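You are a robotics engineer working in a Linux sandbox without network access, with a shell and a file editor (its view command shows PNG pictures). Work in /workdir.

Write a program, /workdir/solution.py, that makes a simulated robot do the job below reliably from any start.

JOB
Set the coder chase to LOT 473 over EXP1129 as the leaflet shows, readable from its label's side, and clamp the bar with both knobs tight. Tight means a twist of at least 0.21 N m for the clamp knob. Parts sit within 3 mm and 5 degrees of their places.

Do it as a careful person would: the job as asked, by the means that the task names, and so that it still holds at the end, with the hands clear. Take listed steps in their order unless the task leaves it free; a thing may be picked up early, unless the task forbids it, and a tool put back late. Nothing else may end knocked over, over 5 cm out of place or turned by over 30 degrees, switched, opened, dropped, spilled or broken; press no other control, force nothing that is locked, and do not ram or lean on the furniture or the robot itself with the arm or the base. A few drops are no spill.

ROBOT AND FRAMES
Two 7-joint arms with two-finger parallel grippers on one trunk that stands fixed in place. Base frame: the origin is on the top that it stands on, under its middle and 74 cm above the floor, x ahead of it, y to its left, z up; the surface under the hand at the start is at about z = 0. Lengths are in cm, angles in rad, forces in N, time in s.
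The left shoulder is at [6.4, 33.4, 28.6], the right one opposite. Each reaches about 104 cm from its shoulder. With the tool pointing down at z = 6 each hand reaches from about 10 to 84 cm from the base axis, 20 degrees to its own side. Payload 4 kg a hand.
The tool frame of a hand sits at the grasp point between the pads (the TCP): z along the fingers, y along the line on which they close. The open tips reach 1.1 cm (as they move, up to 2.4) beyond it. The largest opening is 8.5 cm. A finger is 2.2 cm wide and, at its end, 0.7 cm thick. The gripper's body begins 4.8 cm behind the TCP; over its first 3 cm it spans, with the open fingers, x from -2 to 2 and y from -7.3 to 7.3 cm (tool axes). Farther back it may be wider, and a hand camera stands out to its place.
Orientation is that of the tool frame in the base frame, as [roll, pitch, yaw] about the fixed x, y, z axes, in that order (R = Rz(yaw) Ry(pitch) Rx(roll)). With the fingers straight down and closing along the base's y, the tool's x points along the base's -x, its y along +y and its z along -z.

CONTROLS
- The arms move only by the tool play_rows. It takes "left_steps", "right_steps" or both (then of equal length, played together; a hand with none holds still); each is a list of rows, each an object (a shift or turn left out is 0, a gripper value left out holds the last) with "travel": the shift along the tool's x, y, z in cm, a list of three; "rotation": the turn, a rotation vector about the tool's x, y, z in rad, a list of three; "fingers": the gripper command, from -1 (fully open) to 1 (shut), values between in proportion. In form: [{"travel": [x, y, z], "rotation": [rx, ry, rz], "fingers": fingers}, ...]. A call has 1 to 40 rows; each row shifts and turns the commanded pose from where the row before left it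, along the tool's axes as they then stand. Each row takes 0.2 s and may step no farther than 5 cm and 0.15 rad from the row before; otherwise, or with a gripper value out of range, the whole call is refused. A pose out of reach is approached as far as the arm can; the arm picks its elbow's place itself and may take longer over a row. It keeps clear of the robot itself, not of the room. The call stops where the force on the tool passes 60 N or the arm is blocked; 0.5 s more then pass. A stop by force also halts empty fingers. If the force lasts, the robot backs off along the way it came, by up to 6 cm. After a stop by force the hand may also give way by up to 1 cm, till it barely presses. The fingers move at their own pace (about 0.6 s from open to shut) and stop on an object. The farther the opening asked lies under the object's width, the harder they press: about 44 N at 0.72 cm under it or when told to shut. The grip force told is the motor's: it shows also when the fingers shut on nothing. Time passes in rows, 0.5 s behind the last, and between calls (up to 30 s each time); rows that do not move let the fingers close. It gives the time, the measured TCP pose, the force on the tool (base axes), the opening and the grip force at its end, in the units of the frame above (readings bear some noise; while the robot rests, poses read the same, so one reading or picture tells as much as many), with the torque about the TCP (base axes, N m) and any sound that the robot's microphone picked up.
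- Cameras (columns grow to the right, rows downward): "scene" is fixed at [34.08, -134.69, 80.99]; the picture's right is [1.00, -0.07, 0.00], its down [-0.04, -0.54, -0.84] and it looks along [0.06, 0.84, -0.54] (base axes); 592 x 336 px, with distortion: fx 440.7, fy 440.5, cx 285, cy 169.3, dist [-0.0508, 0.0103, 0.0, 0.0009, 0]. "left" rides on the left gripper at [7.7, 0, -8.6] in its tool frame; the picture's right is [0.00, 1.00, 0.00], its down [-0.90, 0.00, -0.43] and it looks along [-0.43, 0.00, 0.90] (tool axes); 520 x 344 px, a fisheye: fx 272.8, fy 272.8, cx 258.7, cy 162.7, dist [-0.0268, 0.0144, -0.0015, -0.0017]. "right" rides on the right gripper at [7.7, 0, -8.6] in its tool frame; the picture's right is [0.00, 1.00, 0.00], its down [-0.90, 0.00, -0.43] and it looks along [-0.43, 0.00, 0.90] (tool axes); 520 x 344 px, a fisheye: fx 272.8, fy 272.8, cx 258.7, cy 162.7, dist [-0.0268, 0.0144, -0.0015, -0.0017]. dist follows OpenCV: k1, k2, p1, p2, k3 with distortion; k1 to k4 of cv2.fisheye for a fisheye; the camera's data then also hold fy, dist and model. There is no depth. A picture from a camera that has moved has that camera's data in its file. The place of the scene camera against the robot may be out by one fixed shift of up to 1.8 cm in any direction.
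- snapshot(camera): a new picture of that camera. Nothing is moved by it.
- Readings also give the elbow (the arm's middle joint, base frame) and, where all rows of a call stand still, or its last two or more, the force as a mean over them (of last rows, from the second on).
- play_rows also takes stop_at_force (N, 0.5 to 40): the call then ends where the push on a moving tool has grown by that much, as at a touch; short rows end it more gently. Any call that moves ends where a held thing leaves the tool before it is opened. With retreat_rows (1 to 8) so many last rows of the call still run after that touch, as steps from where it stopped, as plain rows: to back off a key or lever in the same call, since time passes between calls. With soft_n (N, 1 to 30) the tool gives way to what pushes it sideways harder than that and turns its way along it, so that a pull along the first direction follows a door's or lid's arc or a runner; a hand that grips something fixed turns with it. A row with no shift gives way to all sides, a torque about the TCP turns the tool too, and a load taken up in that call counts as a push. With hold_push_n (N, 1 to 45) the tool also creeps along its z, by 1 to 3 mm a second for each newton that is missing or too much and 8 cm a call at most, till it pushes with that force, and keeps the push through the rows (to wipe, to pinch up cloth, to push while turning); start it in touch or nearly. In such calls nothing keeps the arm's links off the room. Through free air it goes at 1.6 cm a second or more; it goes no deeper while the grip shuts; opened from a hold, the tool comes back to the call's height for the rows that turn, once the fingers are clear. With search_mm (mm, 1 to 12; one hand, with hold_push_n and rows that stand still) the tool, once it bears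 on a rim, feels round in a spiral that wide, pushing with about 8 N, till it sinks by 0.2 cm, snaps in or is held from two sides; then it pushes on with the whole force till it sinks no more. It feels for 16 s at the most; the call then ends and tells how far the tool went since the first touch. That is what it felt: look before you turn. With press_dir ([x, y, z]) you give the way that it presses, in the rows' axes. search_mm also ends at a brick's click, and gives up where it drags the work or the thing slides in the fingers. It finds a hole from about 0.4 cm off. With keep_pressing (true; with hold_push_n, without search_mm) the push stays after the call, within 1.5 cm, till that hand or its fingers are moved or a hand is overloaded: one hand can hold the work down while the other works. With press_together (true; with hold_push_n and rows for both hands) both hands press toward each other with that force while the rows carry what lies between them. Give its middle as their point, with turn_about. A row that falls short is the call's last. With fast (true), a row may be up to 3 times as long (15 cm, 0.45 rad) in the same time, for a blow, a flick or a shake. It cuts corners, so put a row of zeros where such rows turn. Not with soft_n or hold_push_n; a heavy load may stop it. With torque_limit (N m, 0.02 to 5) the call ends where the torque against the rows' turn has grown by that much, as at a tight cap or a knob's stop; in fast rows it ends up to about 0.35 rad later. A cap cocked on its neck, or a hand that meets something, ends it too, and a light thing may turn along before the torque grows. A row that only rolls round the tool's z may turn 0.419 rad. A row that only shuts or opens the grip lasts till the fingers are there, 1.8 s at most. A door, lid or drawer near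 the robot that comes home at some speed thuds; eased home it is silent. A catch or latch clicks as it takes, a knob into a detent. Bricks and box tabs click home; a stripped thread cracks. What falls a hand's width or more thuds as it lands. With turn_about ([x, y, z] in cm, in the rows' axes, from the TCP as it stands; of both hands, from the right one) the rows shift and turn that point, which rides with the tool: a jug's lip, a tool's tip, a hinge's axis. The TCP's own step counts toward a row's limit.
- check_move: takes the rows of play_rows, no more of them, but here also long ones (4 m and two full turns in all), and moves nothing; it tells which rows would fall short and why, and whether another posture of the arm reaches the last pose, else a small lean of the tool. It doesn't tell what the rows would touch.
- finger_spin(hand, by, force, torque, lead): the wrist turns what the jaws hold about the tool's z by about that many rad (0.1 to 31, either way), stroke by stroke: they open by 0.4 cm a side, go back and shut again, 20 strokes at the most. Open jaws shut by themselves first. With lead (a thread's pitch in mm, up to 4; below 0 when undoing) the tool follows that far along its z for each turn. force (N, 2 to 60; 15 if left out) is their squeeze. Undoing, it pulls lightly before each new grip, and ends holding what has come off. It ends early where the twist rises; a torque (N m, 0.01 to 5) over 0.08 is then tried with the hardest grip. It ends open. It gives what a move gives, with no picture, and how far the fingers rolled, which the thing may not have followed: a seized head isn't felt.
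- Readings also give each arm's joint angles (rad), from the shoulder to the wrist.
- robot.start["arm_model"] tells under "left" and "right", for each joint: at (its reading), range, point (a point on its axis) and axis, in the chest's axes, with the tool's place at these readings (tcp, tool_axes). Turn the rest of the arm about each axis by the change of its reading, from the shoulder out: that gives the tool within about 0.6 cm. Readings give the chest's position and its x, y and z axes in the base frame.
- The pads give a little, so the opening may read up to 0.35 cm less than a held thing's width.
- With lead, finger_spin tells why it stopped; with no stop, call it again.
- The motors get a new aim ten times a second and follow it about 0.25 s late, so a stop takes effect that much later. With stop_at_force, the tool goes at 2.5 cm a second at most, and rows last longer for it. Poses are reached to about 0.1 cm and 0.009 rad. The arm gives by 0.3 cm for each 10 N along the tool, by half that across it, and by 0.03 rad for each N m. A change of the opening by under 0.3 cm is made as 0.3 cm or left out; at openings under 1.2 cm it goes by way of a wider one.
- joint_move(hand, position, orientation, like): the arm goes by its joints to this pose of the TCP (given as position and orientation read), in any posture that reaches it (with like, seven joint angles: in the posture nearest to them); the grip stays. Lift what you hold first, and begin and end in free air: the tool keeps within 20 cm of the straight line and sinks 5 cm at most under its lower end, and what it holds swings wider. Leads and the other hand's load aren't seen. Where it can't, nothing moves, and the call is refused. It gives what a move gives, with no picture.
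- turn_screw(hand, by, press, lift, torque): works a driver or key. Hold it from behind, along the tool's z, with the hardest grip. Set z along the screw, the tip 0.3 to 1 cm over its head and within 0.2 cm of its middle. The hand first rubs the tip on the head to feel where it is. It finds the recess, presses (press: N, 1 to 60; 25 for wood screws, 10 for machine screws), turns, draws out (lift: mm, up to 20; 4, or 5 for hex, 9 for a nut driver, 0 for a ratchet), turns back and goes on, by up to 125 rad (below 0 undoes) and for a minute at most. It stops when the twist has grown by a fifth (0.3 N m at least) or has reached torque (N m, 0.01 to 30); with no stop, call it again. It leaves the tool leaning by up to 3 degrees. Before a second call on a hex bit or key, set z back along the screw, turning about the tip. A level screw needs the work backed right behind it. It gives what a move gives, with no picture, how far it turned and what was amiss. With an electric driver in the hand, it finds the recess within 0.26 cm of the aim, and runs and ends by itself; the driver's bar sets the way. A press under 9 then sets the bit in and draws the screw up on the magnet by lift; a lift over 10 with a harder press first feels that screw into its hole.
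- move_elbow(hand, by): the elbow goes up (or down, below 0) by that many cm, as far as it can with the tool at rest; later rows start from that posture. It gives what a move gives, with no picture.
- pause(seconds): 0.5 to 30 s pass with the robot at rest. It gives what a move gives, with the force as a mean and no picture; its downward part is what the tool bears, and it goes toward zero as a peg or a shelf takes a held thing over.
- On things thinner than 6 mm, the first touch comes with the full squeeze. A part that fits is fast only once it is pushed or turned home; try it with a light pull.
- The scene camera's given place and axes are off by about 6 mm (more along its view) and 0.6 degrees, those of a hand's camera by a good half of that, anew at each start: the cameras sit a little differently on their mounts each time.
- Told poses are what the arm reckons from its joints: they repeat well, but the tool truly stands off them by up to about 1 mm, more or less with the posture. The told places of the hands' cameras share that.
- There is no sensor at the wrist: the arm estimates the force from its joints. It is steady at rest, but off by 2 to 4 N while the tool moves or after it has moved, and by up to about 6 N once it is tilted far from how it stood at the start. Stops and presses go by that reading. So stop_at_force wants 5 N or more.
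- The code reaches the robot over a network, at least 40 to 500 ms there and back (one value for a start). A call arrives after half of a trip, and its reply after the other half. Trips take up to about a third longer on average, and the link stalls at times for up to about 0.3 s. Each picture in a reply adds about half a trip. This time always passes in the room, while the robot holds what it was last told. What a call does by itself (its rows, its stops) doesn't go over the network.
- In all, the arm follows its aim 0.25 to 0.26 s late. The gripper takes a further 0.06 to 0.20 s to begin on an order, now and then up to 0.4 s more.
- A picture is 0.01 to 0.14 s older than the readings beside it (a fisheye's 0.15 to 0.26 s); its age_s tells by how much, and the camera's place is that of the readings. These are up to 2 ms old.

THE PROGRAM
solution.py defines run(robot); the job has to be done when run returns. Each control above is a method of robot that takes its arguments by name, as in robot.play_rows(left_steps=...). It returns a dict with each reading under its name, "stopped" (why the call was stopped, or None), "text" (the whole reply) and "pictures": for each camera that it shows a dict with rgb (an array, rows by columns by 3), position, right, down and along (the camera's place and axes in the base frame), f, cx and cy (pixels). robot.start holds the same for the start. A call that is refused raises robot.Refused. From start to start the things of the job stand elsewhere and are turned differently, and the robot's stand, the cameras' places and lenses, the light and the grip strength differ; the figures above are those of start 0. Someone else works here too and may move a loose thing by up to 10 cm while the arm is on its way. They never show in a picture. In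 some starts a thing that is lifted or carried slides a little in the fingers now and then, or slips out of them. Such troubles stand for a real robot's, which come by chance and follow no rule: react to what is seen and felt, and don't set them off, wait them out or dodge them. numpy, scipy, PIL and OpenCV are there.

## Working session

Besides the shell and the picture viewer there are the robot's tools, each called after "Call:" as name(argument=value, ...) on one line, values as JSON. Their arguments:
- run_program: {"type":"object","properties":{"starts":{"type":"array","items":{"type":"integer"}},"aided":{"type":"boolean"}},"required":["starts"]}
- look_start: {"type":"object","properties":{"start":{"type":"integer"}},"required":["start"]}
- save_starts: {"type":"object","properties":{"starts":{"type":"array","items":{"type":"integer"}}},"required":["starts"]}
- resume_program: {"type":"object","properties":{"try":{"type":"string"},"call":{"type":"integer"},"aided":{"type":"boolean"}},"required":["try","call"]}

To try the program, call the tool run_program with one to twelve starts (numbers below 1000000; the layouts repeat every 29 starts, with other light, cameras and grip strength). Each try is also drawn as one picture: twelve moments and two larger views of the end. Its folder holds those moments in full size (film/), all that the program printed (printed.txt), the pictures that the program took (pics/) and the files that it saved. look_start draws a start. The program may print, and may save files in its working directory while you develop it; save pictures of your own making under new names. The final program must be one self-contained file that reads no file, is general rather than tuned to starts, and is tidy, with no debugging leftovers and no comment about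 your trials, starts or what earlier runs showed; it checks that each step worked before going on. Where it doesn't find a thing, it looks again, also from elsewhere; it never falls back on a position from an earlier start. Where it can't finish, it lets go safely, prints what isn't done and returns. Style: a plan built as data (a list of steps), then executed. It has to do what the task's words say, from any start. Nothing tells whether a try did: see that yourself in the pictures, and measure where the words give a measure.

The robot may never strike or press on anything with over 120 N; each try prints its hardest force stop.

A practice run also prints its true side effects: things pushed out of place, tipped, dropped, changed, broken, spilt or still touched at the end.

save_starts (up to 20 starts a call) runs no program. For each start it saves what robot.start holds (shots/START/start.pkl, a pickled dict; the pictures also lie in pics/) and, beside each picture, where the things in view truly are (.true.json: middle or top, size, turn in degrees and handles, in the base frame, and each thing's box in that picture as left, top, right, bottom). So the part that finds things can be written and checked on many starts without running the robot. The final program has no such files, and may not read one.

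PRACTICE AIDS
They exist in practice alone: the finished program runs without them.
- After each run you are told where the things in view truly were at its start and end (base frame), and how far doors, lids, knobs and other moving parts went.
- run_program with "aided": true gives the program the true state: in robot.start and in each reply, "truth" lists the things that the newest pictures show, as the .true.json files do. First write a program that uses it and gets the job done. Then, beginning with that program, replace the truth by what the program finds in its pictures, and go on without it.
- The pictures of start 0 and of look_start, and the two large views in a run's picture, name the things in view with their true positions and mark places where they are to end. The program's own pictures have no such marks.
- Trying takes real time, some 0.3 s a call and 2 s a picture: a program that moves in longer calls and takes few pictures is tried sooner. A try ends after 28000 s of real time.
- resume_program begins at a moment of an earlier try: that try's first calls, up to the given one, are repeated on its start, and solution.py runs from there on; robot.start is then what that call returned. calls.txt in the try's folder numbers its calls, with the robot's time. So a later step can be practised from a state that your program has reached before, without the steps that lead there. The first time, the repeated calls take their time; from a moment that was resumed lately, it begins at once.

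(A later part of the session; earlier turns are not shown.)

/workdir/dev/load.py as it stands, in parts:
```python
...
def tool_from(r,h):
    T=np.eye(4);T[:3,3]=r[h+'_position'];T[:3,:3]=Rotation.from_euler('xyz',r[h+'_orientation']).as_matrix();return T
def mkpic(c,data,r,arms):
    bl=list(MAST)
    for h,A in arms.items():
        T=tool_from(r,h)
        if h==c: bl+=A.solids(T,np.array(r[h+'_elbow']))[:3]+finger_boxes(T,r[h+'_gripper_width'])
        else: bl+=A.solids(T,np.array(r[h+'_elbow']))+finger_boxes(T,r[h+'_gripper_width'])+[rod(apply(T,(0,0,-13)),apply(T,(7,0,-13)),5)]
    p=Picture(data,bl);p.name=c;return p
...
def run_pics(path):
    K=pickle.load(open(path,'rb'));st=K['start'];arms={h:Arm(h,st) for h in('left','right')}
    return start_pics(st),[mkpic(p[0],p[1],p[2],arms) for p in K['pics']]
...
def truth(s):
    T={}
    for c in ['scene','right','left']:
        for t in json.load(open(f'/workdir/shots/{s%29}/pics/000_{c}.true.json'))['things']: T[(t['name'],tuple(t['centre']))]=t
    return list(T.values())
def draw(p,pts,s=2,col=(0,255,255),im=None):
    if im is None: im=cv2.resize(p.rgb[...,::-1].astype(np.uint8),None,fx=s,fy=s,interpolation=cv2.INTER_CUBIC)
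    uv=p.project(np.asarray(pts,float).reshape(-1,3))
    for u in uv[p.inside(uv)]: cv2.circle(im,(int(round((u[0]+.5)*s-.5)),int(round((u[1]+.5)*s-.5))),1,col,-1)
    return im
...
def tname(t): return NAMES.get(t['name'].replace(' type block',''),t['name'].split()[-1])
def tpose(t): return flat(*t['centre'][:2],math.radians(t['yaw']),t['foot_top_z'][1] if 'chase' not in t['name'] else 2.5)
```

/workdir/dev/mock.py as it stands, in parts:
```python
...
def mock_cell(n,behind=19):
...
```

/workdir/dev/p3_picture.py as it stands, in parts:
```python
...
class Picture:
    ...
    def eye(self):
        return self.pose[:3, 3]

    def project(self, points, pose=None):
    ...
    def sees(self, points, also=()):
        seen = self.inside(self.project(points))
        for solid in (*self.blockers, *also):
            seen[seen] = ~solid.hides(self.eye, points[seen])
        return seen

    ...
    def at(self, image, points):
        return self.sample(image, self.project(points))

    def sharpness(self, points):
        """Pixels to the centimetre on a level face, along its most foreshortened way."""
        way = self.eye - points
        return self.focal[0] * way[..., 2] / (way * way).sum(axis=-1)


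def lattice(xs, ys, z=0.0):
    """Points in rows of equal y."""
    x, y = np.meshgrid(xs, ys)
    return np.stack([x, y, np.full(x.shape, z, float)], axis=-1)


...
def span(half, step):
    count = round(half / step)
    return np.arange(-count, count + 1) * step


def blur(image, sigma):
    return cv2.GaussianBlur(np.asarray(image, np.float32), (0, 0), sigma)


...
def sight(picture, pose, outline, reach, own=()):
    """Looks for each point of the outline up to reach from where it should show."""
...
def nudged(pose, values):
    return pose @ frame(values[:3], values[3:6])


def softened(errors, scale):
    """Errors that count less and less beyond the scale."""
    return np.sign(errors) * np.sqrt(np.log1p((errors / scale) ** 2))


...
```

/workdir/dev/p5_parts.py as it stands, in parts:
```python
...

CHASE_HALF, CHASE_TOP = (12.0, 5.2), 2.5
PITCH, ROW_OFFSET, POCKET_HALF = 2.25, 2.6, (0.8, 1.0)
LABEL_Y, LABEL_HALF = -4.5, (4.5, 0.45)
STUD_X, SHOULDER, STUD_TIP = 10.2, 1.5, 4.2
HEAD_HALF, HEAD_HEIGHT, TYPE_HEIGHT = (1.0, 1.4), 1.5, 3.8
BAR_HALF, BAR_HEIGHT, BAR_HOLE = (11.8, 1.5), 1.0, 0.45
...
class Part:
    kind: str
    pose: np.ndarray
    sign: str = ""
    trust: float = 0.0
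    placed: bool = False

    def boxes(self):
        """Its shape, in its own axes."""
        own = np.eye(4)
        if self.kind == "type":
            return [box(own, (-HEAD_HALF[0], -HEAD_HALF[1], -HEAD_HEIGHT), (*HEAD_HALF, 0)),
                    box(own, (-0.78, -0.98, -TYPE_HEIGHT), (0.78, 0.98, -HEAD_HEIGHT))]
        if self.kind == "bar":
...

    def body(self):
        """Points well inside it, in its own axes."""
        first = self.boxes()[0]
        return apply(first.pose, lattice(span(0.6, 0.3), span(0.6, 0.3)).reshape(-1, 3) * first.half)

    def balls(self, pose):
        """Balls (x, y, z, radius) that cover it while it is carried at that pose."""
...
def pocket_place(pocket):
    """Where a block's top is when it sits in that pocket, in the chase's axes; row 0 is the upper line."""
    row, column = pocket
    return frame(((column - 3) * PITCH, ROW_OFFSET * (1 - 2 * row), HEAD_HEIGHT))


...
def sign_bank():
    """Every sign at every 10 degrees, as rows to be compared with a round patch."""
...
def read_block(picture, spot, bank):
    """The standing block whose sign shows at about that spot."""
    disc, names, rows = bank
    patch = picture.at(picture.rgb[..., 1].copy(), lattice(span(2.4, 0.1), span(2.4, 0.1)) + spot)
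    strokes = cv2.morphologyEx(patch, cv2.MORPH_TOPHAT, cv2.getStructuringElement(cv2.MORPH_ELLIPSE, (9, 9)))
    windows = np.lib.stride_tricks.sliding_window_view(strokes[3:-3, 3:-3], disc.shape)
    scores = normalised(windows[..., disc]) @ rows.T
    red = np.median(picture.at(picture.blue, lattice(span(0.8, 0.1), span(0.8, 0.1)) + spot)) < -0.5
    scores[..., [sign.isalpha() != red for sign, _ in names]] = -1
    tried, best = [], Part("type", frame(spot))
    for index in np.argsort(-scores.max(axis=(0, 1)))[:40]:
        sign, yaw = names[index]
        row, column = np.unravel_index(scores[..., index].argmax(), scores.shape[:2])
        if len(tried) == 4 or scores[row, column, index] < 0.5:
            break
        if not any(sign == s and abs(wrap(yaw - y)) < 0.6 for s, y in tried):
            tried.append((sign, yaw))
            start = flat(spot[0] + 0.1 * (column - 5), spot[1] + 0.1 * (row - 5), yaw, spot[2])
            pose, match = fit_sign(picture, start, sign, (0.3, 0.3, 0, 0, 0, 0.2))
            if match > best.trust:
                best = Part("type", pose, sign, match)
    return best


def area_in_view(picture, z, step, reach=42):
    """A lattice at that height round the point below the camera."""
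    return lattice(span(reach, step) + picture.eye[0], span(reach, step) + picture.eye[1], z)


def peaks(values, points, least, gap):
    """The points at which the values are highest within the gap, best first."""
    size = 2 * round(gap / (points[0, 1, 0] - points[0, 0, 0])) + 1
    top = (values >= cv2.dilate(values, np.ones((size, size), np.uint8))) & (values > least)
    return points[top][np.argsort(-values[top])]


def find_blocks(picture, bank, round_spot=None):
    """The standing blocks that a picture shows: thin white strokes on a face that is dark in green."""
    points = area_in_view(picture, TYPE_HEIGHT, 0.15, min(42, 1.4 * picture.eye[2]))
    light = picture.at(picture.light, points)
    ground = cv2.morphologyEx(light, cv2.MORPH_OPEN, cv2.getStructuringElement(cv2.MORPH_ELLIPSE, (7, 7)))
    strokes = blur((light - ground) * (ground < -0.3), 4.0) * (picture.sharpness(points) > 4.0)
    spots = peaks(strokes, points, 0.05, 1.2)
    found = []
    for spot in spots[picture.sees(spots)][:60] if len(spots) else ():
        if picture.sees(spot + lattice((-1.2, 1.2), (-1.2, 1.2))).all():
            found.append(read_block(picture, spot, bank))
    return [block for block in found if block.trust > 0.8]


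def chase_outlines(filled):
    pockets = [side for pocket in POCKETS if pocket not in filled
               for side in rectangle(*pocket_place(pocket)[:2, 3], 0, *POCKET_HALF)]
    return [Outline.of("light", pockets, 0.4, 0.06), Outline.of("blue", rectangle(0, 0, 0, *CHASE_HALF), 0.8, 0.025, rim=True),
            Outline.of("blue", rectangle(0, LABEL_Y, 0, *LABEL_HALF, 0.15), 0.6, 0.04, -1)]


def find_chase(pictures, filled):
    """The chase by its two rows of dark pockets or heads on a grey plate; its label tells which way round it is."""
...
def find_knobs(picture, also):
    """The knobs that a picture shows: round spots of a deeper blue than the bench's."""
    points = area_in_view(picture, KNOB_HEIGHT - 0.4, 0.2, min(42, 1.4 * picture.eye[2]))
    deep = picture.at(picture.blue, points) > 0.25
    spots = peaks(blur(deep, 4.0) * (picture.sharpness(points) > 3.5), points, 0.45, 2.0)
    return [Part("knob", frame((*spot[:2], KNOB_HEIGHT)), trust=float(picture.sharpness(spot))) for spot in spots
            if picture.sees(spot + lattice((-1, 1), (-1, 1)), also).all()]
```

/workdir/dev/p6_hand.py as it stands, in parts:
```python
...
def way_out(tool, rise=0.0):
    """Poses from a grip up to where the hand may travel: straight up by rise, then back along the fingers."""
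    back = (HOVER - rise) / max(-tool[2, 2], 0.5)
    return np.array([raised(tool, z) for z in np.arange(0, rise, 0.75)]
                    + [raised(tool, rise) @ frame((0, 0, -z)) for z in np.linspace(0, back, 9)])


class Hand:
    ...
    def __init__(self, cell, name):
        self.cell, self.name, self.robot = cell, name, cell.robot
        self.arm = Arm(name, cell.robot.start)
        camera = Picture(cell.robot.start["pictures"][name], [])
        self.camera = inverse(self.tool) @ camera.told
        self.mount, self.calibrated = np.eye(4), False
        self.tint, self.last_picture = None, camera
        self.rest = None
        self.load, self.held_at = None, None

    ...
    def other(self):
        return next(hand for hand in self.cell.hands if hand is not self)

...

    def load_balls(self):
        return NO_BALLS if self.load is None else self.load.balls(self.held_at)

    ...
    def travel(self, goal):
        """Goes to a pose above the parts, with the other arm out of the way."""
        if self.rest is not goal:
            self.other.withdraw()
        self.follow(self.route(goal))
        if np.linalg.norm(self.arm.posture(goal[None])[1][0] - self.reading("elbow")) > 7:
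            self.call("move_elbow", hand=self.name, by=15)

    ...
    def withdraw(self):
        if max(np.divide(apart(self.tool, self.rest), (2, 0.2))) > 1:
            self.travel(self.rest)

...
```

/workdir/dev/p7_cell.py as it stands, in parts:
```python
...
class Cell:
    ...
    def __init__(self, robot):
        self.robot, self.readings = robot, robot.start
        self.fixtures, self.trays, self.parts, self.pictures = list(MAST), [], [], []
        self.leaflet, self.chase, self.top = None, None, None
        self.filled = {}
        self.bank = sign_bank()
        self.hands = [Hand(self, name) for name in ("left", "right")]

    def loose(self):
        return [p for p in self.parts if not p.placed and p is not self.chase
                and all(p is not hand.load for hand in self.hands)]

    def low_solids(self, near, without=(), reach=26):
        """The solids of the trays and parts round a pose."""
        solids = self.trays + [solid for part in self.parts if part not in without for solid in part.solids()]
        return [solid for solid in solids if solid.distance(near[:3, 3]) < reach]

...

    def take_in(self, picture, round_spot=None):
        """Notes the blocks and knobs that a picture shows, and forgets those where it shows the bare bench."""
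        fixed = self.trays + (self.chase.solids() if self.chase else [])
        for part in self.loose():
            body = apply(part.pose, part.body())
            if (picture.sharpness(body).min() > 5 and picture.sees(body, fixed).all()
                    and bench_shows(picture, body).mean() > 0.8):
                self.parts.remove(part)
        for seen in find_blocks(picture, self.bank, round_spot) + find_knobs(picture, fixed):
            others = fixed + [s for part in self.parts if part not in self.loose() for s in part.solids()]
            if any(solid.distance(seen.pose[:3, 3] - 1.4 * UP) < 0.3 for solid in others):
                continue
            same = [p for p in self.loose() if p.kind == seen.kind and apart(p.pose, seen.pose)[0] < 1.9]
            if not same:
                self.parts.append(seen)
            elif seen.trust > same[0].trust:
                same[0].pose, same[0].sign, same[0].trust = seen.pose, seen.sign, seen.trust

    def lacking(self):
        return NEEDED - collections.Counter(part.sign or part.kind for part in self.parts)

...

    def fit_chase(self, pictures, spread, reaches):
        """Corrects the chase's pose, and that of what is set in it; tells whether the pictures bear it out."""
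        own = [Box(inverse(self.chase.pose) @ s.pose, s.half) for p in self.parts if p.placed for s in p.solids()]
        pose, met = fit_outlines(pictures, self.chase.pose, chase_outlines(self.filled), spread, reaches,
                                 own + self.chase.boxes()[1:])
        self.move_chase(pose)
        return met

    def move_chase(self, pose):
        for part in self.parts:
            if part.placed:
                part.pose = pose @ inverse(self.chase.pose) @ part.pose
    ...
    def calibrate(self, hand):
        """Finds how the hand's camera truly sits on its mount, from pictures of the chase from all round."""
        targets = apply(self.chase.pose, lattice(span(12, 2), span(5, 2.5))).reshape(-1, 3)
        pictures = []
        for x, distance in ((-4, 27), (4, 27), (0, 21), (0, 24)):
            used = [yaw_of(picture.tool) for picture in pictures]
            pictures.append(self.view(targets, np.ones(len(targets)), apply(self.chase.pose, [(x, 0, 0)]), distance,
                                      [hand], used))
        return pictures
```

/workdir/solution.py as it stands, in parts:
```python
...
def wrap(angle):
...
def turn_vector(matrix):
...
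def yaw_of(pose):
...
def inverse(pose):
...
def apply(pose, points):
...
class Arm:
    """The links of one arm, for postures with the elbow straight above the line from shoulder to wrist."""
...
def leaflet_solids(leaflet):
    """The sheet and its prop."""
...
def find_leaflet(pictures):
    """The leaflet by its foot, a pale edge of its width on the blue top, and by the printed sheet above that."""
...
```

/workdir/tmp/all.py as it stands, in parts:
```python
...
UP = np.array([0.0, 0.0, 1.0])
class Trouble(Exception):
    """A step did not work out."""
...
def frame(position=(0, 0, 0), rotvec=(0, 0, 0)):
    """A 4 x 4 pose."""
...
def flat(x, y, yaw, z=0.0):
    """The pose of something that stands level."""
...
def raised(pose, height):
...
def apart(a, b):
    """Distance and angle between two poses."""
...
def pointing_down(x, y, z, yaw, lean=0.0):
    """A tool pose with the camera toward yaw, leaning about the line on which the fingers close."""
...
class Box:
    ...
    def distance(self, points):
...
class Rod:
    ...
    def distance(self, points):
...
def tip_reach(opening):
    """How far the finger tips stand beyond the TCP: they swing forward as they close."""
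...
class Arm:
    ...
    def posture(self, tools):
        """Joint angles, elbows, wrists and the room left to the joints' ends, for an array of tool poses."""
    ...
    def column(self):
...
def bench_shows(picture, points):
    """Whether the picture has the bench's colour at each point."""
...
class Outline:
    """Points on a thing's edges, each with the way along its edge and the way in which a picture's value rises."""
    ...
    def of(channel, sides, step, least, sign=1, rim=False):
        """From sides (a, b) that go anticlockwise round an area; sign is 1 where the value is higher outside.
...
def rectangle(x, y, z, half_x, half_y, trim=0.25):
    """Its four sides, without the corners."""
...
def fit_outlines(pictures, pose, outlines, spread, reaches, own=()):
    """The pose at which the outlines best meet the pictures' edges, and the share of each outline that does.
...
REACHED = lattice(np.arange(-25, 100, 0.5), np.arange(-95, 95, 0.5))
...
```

View /workdir/tmp/a.png

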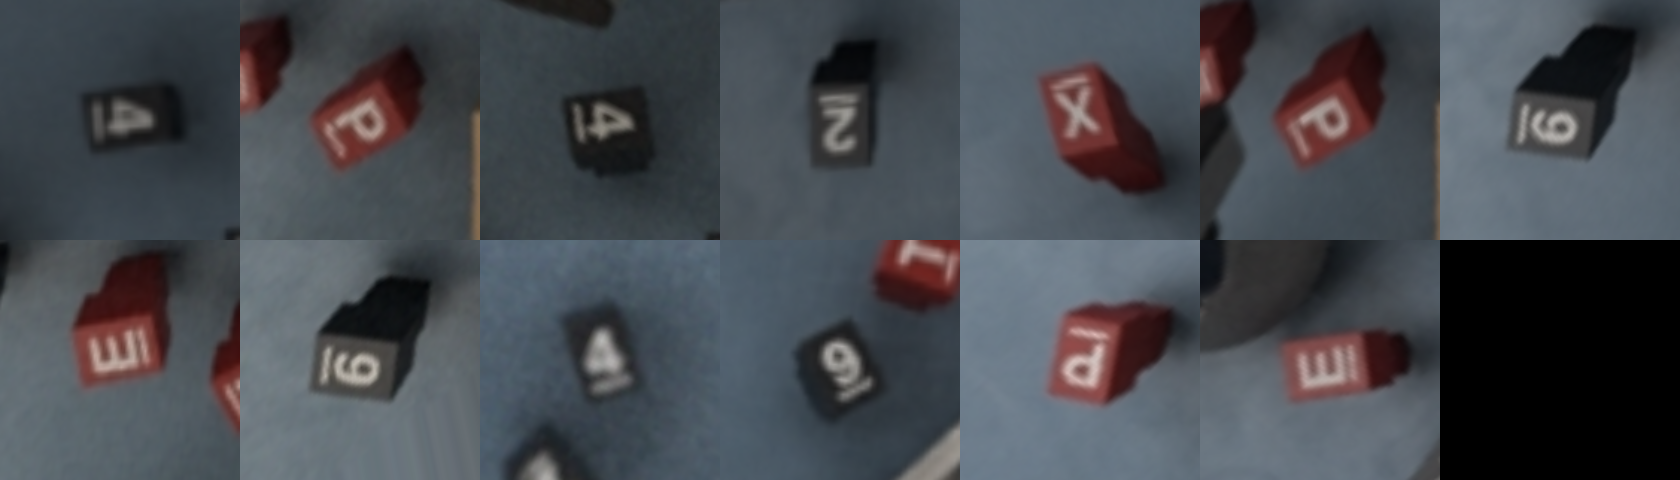

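```bash
cd /workdir; python3 - <<'E'
p='/workdir/dev/p5_parts.py';s=open(p).read()
a=s.index('def find_blocks');b=s.index('def chase_outlines')
s=s[:a]+'''def find_blocks(picture, bank):
    """The standing blocks that a picture shows: a bright spot of fine strokes, not blue, within a darker rim."""
    points = area_in_view(picture, TYPE_HEIGHT, 0.15, min(42, 1.4 * picture.eye[2]))
    light = picture.at(picture.light, points)
    spot = blur(light, 3.0) - blur(light, 6.0)
    strokes = blur(np.maximum(light - blur(light, 2.0), 0), 3.0)
    likely = np.sqrt(np.maximum(spot * strokes, 0)) * (blur(picture.at(picture.blue, points), 3.0) < -0.1)
    spots = peaks(likely * (picture.sharpness(points) > 4.5), points, 0.03, 1.0)
    spots = [spot for spot in spots[:120] if picture.sees(spot + lattice((-1.1, 1.1), (-1.1, 1.1))).all()]
    return [block for block in (read_block(picture, spot, bank) for spot in spots[:40]) if block.match > 0.86]


'''+s[b:]
s=s.replace('''    trust: float = 0.0
''','''    match: float = 0.0
    sharpness: float = 0.0
''').replace('''            if match > best.trust:
                best = Part("type", pose, sign, match)''','''            if match > best.match:
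                best = Part("type", pose, sign, match, picture.sharpness(spot))''').replace("trust=float(picture.sharpness(spot))","sharpness=picture.sharpness(spot)")
s=s.replace('''    def body(self):
        """Points well inside it, in its own axes."""
        first = self.boxes()[0]
        return apply(first.pose, lattice(span(0.6, 0.3), span(0.6, 0.3)).reshape(-1, 3) * first.half)
''','''    def face(self):
        """Points spread over the middle of its top."""
        return apply(self.pose, lattice(span(0.8, 0.2), span(0.8, 0.2)).reshape(-1, 3))
''')
open(p,'w').write(s)
p='/workdir/dev/p3_picture.py';s=open(p).read()
s=s.rstrip('\n')+'''


def fit_mount(pictures, pose, outlines, own):
    """How a camera truly sits on its mount, from its pictures of one thing that stands on the bench.

    The result is the camera's correction, the thing's pose and the least share of its outlines that a picture meets.
    """
    spread, values = np.array([0.4, 0.4, 0.4, 0.008, 0.008, 0.008, 1, 1, 0.05, 0.002, 0.002, 0.05]), np.zeros(12)
    for reach in (0.9, 0.6, 0.35, 0.2, 0.15):
        for picture in pictures:
            picture.pose = nudged(picture.told, values * spread)
        groups = [[sight(p, nudged(pose, (values * spread)[6:]), o, reach, own) for o in outlines] for p in pictures]

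        def errors(v):
            moved, mount = nudged(pose, (v * spread)[6:]), nudged(np.eye(4), v * spread)
            return np.concatenate([v] + [softened(s.errors(moved, s.picture.told @ mount), max(4 * reach, 0.6))
                                         for group in groups for s in group])
        values = least_squares(errors, values, max_nfev=15).x
    mount, pose = nudged(np.eye(4), values * spread), nudged(pose, (values * spread)[6:])
    met = [sum((np.abs(s.errors(pose, s.picture.told @ mount)) < 1).sum() for s in group)
           / max(sum(s.sought for s in group), 8) for group in groups]
    return mount, pose, min(met)


'''
open(p,'w').write(s)
E
cat > dev/wrap.py <<'E'
import pickle,time
_run=run
_LOG=open('log.txt','w')
def D(*a):
    print(*[np.round(x,3).tolist() if isinstance(x,(np.ndarray,float)) else x for x in a],file=_LOG,flush=True)
def xyy(T): return np.array([T[0,3],T[1,3],T[2,3],math.degrees(yaw_of(T))])
def six(T): return np.r_[T[:3,3],np.degrees(turn_vector(T[:3,:3]))]
def run(robot):
    rec=[];t0=time.time()
    def pack(r):
        r=dict(r)
        if r.get('pictures'): r['pictures']={c:{**d,'rgb':cv2.imencode('.png',d['rgb'])[1]} for c,d in r['pictures'].items()}
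        return r
    class R:
        start=robot.start; Refused=robot.Refused
        def __getattr__(s,k):
            def f(**a):
                try: r=getattr(robot,k)(**a)
                except robot.Refused as e:
                    rec.append((k,a,str(e)));D('#',len(rec),k,'REFUSED',e);raise
                rec.append((k,a,pack(r)))
                if k=='check_move':
                    if 'fall short' in r['text']: D('#',len(rec),r['text'][:5],r['text'].split('(',1)[-1][:150])
                elif k=='snapshot': D('#',len(rec),'snap',a['camera'])
                elif k!='play_rows' or r.get('stopped') or len(a)>1: D('#',len(rec),k,{x:y for x,y in a.items() if 'steps' not in x and x not in('position','orientation','like')},r.get('stopped'),r.get('time'))
                return r
            return f
    try: _run(R())
    finally:
        D('real',round(time.time()-t0),'cpu',round(time.process_time()))
        pickle.dump({'start':pack(robot.start),'rec':rec},open('rec.pkl','wb'))
E
cat >> dev/load.py <<'E'
def D(*a): print(*[np.round(x,3).tolist() if isinstance(x,(np.ndarray,float)) else x for x in a])
def six(T): return np.r_[T[:3,3],np.degrees(turn_vector(T[:3,:3]))]
def unpack(r):
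    if isinstance(r,dict) and r.get('pictures'):
        r=dict(r);r['pictures']={c:{**d,'rgb':cv2.imdecode(d['rgb'],1)} for c,d in r['pictures'].items()}
    return r
def load_rec(run):
    K=pickle.load(open(glob.glob(f'/workdir/runs/{run}/rec.pkl')[0],'rb'));return unpack(K['start']),K['rec']
def rec_pics(run):
    st,rec=load_rec(run);arms={h:Arm(h,st) for h in('left','right')};r=st;out={}
    for i,(k,a,x) in enumerate(rec):
        if k=='snapshot':
            p=out[i+1]=mkpic(a['camera'],unpack(x)['pictures'][a['camera']],r,arms);p.readings=r;p.number=i+1
            if p.name!='scene': p.tool=tool_from(r,p.name)
        elif k!='check_move' and isinstance(x,dict): r=x
    return out
class End(BaseException): pass
class Replay:
    class Refused(Exception): pass
    def __init__(s,run,upto=10**9): s.start,s.rec=load_rec(run);s.i=0;s.upto=upto
    def __getattr__(s,k):
        def f(**a):
            if s.i>=min(len(s.rec),s.upto): raise End()
            n,_,r=s.rec[s.i];s.i+=1
            if n!=k: raise End(f'diverged at {s.i}: {k} vs {n}')
            if isinstance(r,str): raise s.Refused(r)
            return unpack(r)
        return f
E
cat > dev/build.sh <<'E'
#!/bin/bash
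# dev/build.sh final  -> tidy file;  dev/build.sh [extra.py] -> with recorder
cd /workdir
if [ "$1" = final ]; then cat dev/p[0-9]*.py | grep -v '#D$' > solution.py; else cat dev/p[0-9]*.py "$@" dev/wrap.py > solution.py; fi
python3 -c "import ast;ast.parse(open('solution.py').read())"; wc -l solution.py
E
cat > tmp/m2.py <<'E'
exec(open('/workdir/dev/load.py').read())
bank=sign_bank()
for f in ('009_start24','009_start21','007_start1','007_start14','007_start16','007_start17'):
    s=int(f.split('start')[1])
    a,b=run_pics(f'runs/{f}/ex3.pkl');P=a+b;T=truth(s)
    L,sc=find_leaflet(P[:10])
    for p in P: p.blockers+=leaflet_solids(L)
    H=[p for p in b if p.name!='scene']
    good={};bad=[];t=time.time()
    for i,p in enumerate(H):
        F=find_blocks(p,bank);hit=set()
        for k in F:
            d=[np.linalg.norm(tpose(x)[:2,3]-k.pose[:2,3]) for x in T];x=T[int(np.argmin(d))];e=xyy(inverse(tpose(x))@k.pose)
            if min(d)<2 and tname(x)==k.sign and abs(e[2])<15: good.setdefault(k.sign,[]).append(round(k.match,2));hit.add(int(np.argmin(d)))
            elif k.sign not in 'F58' or min(d)<2: bad.append((i,k.sign,tname(x) if min(d)<2 else '-',round(e[2]),round(k.match,2),round(float(p.sharpness(k.pose[:3,3])),1)))
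        for j,x in enumerate(T):
            c=tpose(x)[:3,3]
            if 'type' in x['name'] and j not in hit and p.sharpness(c)>5.5 and p.sees(c+lattice((-1.5,1.5),(-1.5,1.5))).all(): print('miss',i,tname(x),round(float(p.sharpness(c)),1),p.project(c).round(),end='; ')
    print('\n',f,sum(map(len,good.values())),len(good),'bad',bad,round(time.time()-t,1),len(H))
    if s==24:
        C,_,_=find_chase(P[:10],[])
        for h,Q in(('left',H[-8:-4]),('right',H[-4:])):
            t=time.time();m,c,met=fit_mount(Q,C,chase_outlines([]),Part('chase',C).boxes()[1:]);print(h,six(m),six(c),met,time.time()-t)
            if h=='left':
                ims=[]
                for p in Q:
                    p.pose=p.told@m;ims.append(draw(p,np.vstack([apply(c,o.points) for o in chase_outlines([])])))
                cv2.imwrite('tmp/a.png',np.vstack([np.hstack(ims[:2]),np.hstack(ims[2:])]))
E
python3 tmp/m2.py
```

```text
 009_start24 124 12 bad [] 47.6 38
left [ 0.03 -0.07  0.56 -0.18 -0.17  0.17] [13.93  2.69  2.65 -0.06  0.11 86.07] 0.8486842105263158 0.3906736373901367
right [-0.    0.09  0.29 -0.07 -0.45  0.3 ] [13.98  2.69  2.6   0.01  0.08 85.83] 0.8610169491525423 0.3702216148376465

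 009_start21 43 12 bad [(0, '1', '-', -87, 0.86, 4.9), (1, '4', '-', 153, 0.87, 5.1)] 16.1 13

 007_start1 19 6 bad [] 11.4 6

 007_start14 19 7 bad [(3, '1', '-', -95, 0.89, 5.7), (4, '4', '-', -35, 0.89, 5.4), (4, '3', '-', -94, 0.91, 4.7), (5, '1', '-', -95, 0.87, 5.4)] 9.8 6

 007_start16 24 10 bad [(0, '9', '-', -70, 0.92, 5.8)] 11.6 6

 007_start17 18 8 bad [(4, '1', '-', -94, 0.86, 5.3)] 9.6 6
```

View /workdir/tmp/a.png

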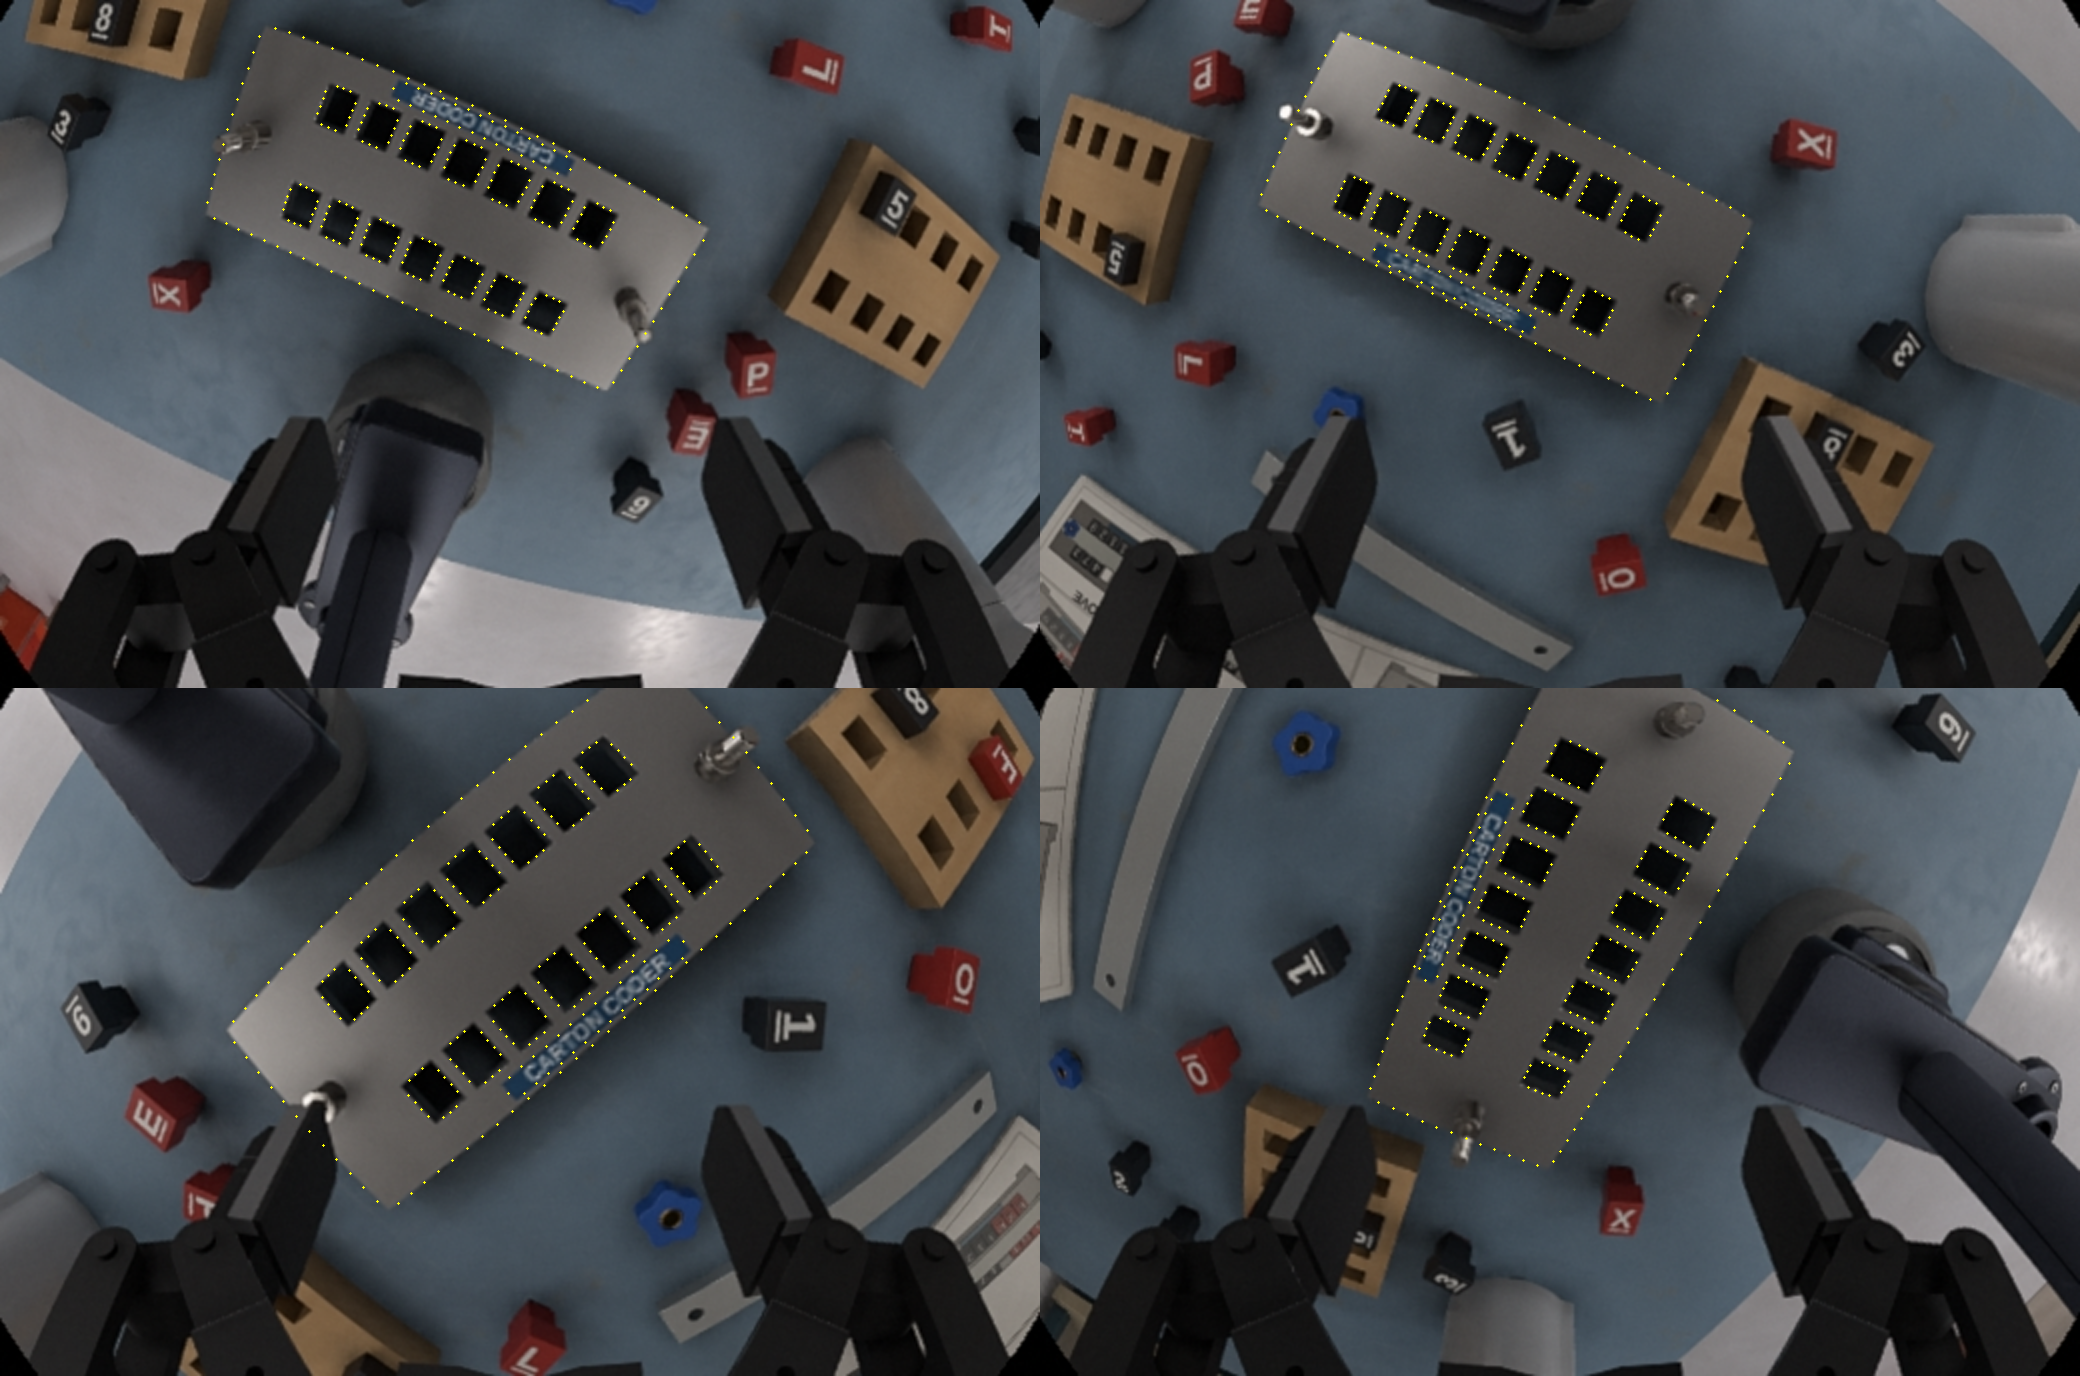

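```bash
cd /workdir; cat > tmp/m2.py <<'E'
exec(open('/workdir/dev/load.py').read())
def model(d):
    pitch,row,px,py,ly,lx,lh,hx,hy=d
    pk=[s for r in(0,1) for c in range(7) for s in rectangle((c-3)*pitch,row*(1-2*r),0,px,py)]
    return [Outline.of("light",pk,0.41,0.06),Outline.of("blue",rectangle(0,0,0,hx,hy),0.83,0.025,rim=True),Outline.of("blue",rectangle(0,ly,0,lx,lh,0.15),0.63,0.04,-1)]
d0=np.array([2.25,2.6,.8,1.0,-4.4,4.5,.45,12,5.2])
for f in ('009_start24','009_start21'):
    s=int(f.split('start')[1]);a,b=run_pics(f'runs/{f}/ex3.pkl');C0=tpose(truth(s)[0]);own=Part('chase',C0).boxes()[1:]
    Q=[p for p in b if p.name!='scene' and p.sharpness(C0[:3,3])>6 and p.sees(apply(C0,lattice(span(10,2),span(4,2)))).mean()>.6]
    print(len(Q),[p.name[0] for p in Q])
    v=np.zeros(27);sp=np.r_[[.4,.4,.4,.008,.008,.008]*2,1,1,1,.002,.002,.05,[.1]*9]
    O0=model(d0);J=[[(a.points-b.points)/1e-3 for a,b in zip(model(d0+1e-3*e),O0)] for e in np.eye(9)]
    for reach in (.8,.5,.3,.2,.15,.15):
        x=v*sp;S=[]
        for p in Q:
            o=0 if p.name=='left' else 6;p.pose=nudged(p.told,x[o:o+6])
            for k,O in enumerate(O0):
                pts=O.points+sum(J[j][k]*x[18+j] for j in range(9))
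                g=sight(p,nudged(C0,x[12:18]),Outline(O.channel,pts,O.along,O.rising,O.least,O.rim),reach,own)
                idx=[int(np.argmin(np.linalg.norm(pts-q,axis=1))) for q in g.points];S.append((g,o,k,np.array(idx,int)))
        def err(v,raw=False):
            x=v*sp;C=nudged(C0,x[12:18]);E=[];pts=[O.points+sum(J[j][k]*x[18+j] for j in range(9)) for k,O in enumerate(O0)]
            for g,o,k,idx in S:
                g.points=pts[k][idx];e=g.errors(C,nudged(g.picture.told,x[o:o+6]));E.append(e if raw else softened(e,max(4*reach,.6)))
            return E if raw else np.concatenate([v]+E)
        v=least_squares(err,v,max_nfev=15).x
    x=v*sp;print('mounts',x[:3],np.degrees(x[3:6]),x[6:9],np.degrees(x[9:12]),'\nchase',six(nudged(C0,x[12:18])),'\ndims',(d0+x[18:]).round(3).tolist())
    E=err(v,True);print([round(float(np.median(np.abs(e))),2) for e in E[::3]])
E
python3 tmp/m2.py
```

```text
10 ['r', 'r', 'l', 'l', 'l', 'l', 'r', 'r', 'r', 'r']
mounts [-0.    0.01  0.37] [-0.09 -0.03 -0.13] [-0.14  0.09  0.03] [-0.15 -0.02 -0.26] 
chase [13.95  2.68  2.74 -0.05 -0.03 86.43] 
dims [2.249, 2.592, 0.755, 0.947, -4.542, 4.436, 0.459, 12.042, 5.265]
[0.22, 0.18, 0.23, 0.2, 0.3, 0.2, 0.24, 0.36, 0.29, 0.18]
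1 ['r']
mounts [0. 0. 0.] [0. 0. 0.] [-0.01 -0.03  0.03] [-0.04  0.07  0.02] 
chase [  33.31   28.88    2.7    -0.01    0.   -132.78] 
dims [2.232, 2.572, 0.736, 0.933, -4.479, 4.404, 0.405, 12.002, 5.27]
[0.15]
```

```bash
cd /workdir; python3 - <<'E'
p='/workdir/dev/p5_parts.py';s=open(p).read()
s=s.replace("CHASE_HALF, CHASE_TOP = (12.0, 5.2), 2.5","CHASE_HALF, CHASE_TOP = (12.03, 5.25), 2.7").replace("2.25, 2.6, (0.8, 1.0)","2.25, 2.6, (0.76, 0.95)").replace("-4.5, (4.5, 0.45)","-4.52, (4.44, 0.45)").replace("10.2, 1.5, 4.2","10.2, 1.5, 4.0")
open(p,'w').write(s)
p='/workdir/dev/p7_cell.py';s=open(p).read()
a=s.index('    def take_in');b=s.index('    def lacking')
s=s[:a]+'''    def take_in(self, picture):
        """Notes the blocks and knobs that a picture shows, and forgets the parts where it shows the bare bench."""
        fixed = self.trays + [solid for part in self.parts if part not in self.loose() for solid in part.solids()]
        for part in self.loose():
            face = part.face()
            if (picture.sharpness(face).min() > 5 and picture.sees(face, fixed).all()
                    and bench_shows(picture, face).all() and np.ptp(picture.at(picture.light, face)) < 0.25):
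                D('forget', part.kind, part.sign)  #D
                self.parts.remove(part)
        for seen in find_blocks(picture, self.bank) + find_knobs(picture, fixed):
            if any(solid.distance(seen.pose[:3, 3] - 1.2 * UP) < 0.4 for solid in fixed + self.fixtures):
                continue
            same = [p for p in self.loose() if p.kind == seen.kind and apart(p.pose, seen.pose)[0] < 1.9]
            if not same:
                D('new', seen.kind, seen.sign, xyy(seen.pose), seen.match, seen.sharpness)  #D
                self.parts.append(seen)
            elif seen.sharpness > same[0].sharpness:
                vars(same[0]).update(vars(seen))

'''+s[b:]
s=s.replace('''        return pictures
''','''        mount, pose, met = fit_mount(pictures, self.chase.pose, chase_outlines(self.filled), self.on_chase())
        D('mount', hand.name, six(mount), six(pose), met)  #D
        if met < 0.5:
            raise Trouble("the chase is not where it was")
        hand.mount, hand.calibrated = mount, True
        self.move_chase(pose)
''')
s=s.replace('''        own = [Box(inverse(self.chase.pose) @ s.pose, s.half) for p in self.parts if p.placed for s in p.solids()]
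        pose, met = fit_outlines(pictures, self.chase.pose, chase_outlines(self.filled), spread, reaches,
                                 own + self.chase.boxes()[1:])
''','''        pose, met = fit_outlines(pictures, self.chase.pose, chase_outlines(self.filled), spread, reaches, self.on_chase())
''')
s=s.replace('''    def fit_chase(''','''    def on_chase(self):
        """What stands up from the chase, in the chase's axes."""
        return self.chase.boxes()[1:] + [Box(inverse(self.chase.pose) @ solid.pose, solid.half)
                                         for part in self.parts if part.placed for solid in part.solids()]

    def fit_chase(''')
open(p,'w').write(s)
E
cat > dev/p8_grips.py <<'E'
# ---------------------------------------------------------------- choosing grips

RELAY_COST = 3.0


@dataclass(eq=False)
class Grip:
    """The tool's pose in a part's axes, the width between the fingers, and how much is to be said against it."""
    tool: np.ndarray
    width: float
    cost: float


def pinch(point, yaw, lean, beyond, width, cost):
    """The grip whose finger tips reach so far beyond a point of the part."""
    return Grip(pointing_down(*point, yaw, lean) @ frame((0, 0, beyond - tip_reach(width))), width, cost)


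def block_grips():
    """The best grip takes the head by its ends, a little to the right, so the fingers pass the block set before it."""
    for quarter in range(4):
        yaw, width = quarter * math.pi / 2, 2 * HEAD_HALF[1 - quarter % 2]
        if quarter % 2 == 0:
            yield pinch((0.25, 0, -0.75), yaw, 0, 0.45, width, 0)
        for lean in (0, 0.25, -0.25, 0.5, -0.5, 0.79, -0.79):
            yield pinch((0, 0, -0.75), yaw, lean, 0.15, width, 0.5 + 2 * abs(lean) + (lean < 0))


GRIPS = {
    "type": list(block_grips()),
    "bar": [pinch((x * math.cos(yaw), 0, -0.5), yaw, lean, 0.28 - 1.1 * abs(lean), 2 * BAR_HALF[1], abs(x - 1.8) + 8 * abs(lean))
            for yaw in (0, math.pi) for x in (1.8, 3.2, 4.6) for lean in (0, 0.2)],
    "knob": [pinch((0, 0, -0.95), yaw, lean, 0.45, 3.0, 4 * abs(lean))
             for yaw in np.arange(10) * math.pi / 5 for lean in (0, 0.25, 0.5, -0.25)],
}


@dataclass(eq=False)
class Berth:
    """A hand at a part that has the given pose, with the opening and the way out for which there is room."""
    hand: Hand
    grip: Grip
    pose: np.ndarray
    opening: float
    rise: float
    cost: float

    def way_in(self, pose=None):
        return way_out((self.pose if pose is None else pose) @ self.grip.tool, self.rise)[::-1]


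def berths(cell, part, pose, hands=None, grips=None, plays=(2.0, 1.2, 0.7), rises=(4.3, 1.0), cost=0.0):
    """All the ways in which a hand can stand at the part, were it at that pose."""
    among, found = cell.low_solids(pose, [part]), []
    for hand in hands or cell.hands:
        grips_here = grips or GRIPS[part.kind]
        tools = np.array([pose @ grip.tool for grip in grips_here])
        fits = (tools[:, 2, 2] < -0.6) & (hand.arm.posture(tools)[3] > 0)
        for grip, tool in zip(itertools.compress(grips_here, fits), tools[fits]):
            load = part.balls(inverse(grip.tool))
            for rise, play in itertools.product(rises, plays):
                way = way_out(tool, rise)
                slack = min(hand.slack(way, grip.width + play, among=among).min(),
                            hand.slack(way[:1], grip.width, among=among)[0])
                if slack > 0 and hand.slack(way[-1:], grip.width + play, load)[0] > -1:
                    reach = hand.arm.posture(way)[3].min()
                    price = cost + grip.cost + 0.5 * (plays[0] - play) + 0.2 * (rises[0] - rise) + max(1 - 8 * reach, 0)
                    found.append(Berth(hand, grip, pose, grip.width + play, rise, price + hand.shunned(tool)))
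                    break
    return sorted(found, key=lambda berth: berth.cost)


def free_spots(cell, part, towards):
    """Spots of bare bench with room to set the part down and take it up again, the handiest first."""
    radius = 15 if part.kind == "bar" else 5
    bare = cv2.erode(cv2.morphologyEx(cell.top.astype(np.uint8), cv2.MORPH_CLOSE, np.ones((13, 13), np.uint8)),
                     cv2.getStructuringElement(cv2.MORPH_ELLIPSE, (21, 21)))
    spots = REACHED[::6, ::6][bare[::6, ::6] > 0]
    solids = cell.fixtures + [hand.arm.column() for hand in cell.hands] + cell.low_solids(part.pose, [part], 200)
    room = np.min([solid.distance(spots + 2 * UP) for solid in solids], axis=0)
    detour = np.linalg.norm(spots - part.pose[:3, 3], axis=1) + np.linalg.norm(spots - towards[:3, 3], axis=1)
    order = np.argsort(detour - 8 * np.minimum(room, radius + 3))
    return spots[order][room[order] > (3 if part.kind == "bar" else radius)]


def plan_carry(cell, part, ends):
    """The berths at which to take the part and to leave it: one of the ends, or a free spot for a change of grip."""
    def price(take, leave):
        return take.cost + leave.cost + 0.4 * (take.hand is not cell.busy) + 1.0 * (not take.hand.calibrated)

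    takes = berths(cell, part, part.pose)
    if not takes or not ends:
        raise Trouble(f"no hand has room to {'set' if takes else 'take'} the {part.kind} {part.sign}")
    direct = [(price(take, end), take, end) for take in takes for end in ends
              if take.hand is end.hand and take.grip is end.grip]
    best = min(direct, key=lambda option: option[0], default=(np.inf,))
    floor = takes[0].cost + ends[0].cost + ends[0].grip.cost + RELAY_COST
    height = -part.boxes()[-1].pose[2, 3] + part.boxes()[-1].half[2]
    for count, spot in enumerate(free_spots(cell, part, ends[0].pose)[:150]):
        if best[0] < floor + 1.5 + count / 15:
            break
        for yaw in np.arange(0, 2 * math.pi, math.pi / 4):
            pose = flat(*spot[:2], yaw, height)
            if min(solid.distance(apply(pose, part.balls(np.eye(4))[:, :3])).min()
                   for solid in cell.low_solids(pose, [part], 200) + cell.fixtures) < 3:
                continue
            onward = next((again.cost + end.cost for end in ends[:4]
                           for again in berths(cell, part, pose, [end.hand], [end.grip], (2.0,), (4.3,))), None)
            for take in takes[:6] if onward is not None else ():
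                for leave in berths(cell, part, pose, [take.hand], [take.grip], (2.0,), (4.3,)):
                    best = min(best, (price(take, leave) + onward + RELAY_COST, take, leave), key=lambda o: o[0])
    if len(best) == 1:
        raise Trouble(f"no way to carry the {part.kind} {part.sign}")
    return best[1:]


def pocket_berths(cell, part, pocket):
    """Where the fingers have no room beside the other blocks, they let go above them and the block slides home."""
    seat = cell.chase.pose @ pocket_place(pocket)
    found = berths(cell, part, seat, plays=(0.8,), rises=(3.0,))
    found += [berth for berth in berths(cell, part, raised(seat, 1.3), plays=(0.8,), rises=(1.7,), cost=5.0)
              if not any(b.hand is berth.hand and b.grip is berth.grip for b in found)]
    return sorted(found, key=lambda berth: berth.cost)


E
python3 - <<'E'
p='/workdir/dev/p6_hand.py';s=open(p).read()
s=s.replace('''        self.rest = None
''','''        self.rest, self.failures = None, []
''')
s=s.replace('''    def load_balls(self):''','''    def shunned(self, tool):
        """What speaks against a pose because the hand has failed near it."""
        return 4.0 * sum(max(np.divide(apart(tool, failed), (3, 0.2))) < 1 for failed in self.failures)

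    def load_balls(self):''')
s=s.replace('''            self.other.withdraw()
''','''            self.other.withdraw()
            self.cell.busy = self
''')
open(p,'w').write(s)
p='/workdir/dev/p7_cell.py';s=open(p).read()
s=s.replace("self.filled = {}","self.filled, self.busy = {}, None")
open(p,'w').write(s)
E
cat > tmp/m.py <<'E'
exec(open('/workdir/dev/mock.py').read())
ORDER=list(zip("LOT473EXP1129",[(0,c) for c in(0,1,2,4,5,6)]+[(1,c) for c in range(7)]))
def gname(b):
    g=b.grip;return f"{b.hand.name[0]}{'L' if g.width>2.5 else 's'}{round(math.degrees(math.acos(min(1,-g.tool[2,2]))))}"
for n in map(int,sys.argv[1:]):
    m,c=mock_cell(n);t=time.time();out=[]
    for h in c.hands: h.calibrated=True
    for sg,pk in ORDER:
        part=[p for p in c.loose() if p.sign==sg][0];s=sg+':'
        try:
            for i in range(3):
                ends=pocket_berths(c,part,pk);a,b=plan_carry(c,part,ends);h=a.hand
                m.r[h.name+'_gripper_width']=a.opening;h.travel(a.way_in()[0]);h.load,h.held_at=part,inverse(a.grip.tool);m.r[h.name+'_gripper_width']=a.grip.width
                h.travel(b.way_in()[0]);h.load=None;part.pose=b.pose
                s+=gname(a)+('' if b in ends else '>')+('^' if b in ends and b.rise<2 else '')
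                if b in ends: break
        except Trouble as e: s+=' !!'+str(e);h.load=None
        part.pose=c.chase.pose@pocket_place(pk);part.placed=True;out.append(s)
    print(n,' '.join(out),f'{time.time()-t:.0f}s rows {m.rows*.2:.0f}s',flush=True)
E
(python3 tmp/m.py $(seq 0 14) > tmp/o1 2>&1 &  python3 tmp/m.py $(seq 15 28) > tmp/o2 2>&1; wait; cat tmp/o1 tmp/o2)
```

```text
Still running in the background as job /tmp/bash_jobs.1000/bdd034ee235b (pid 2271).
```

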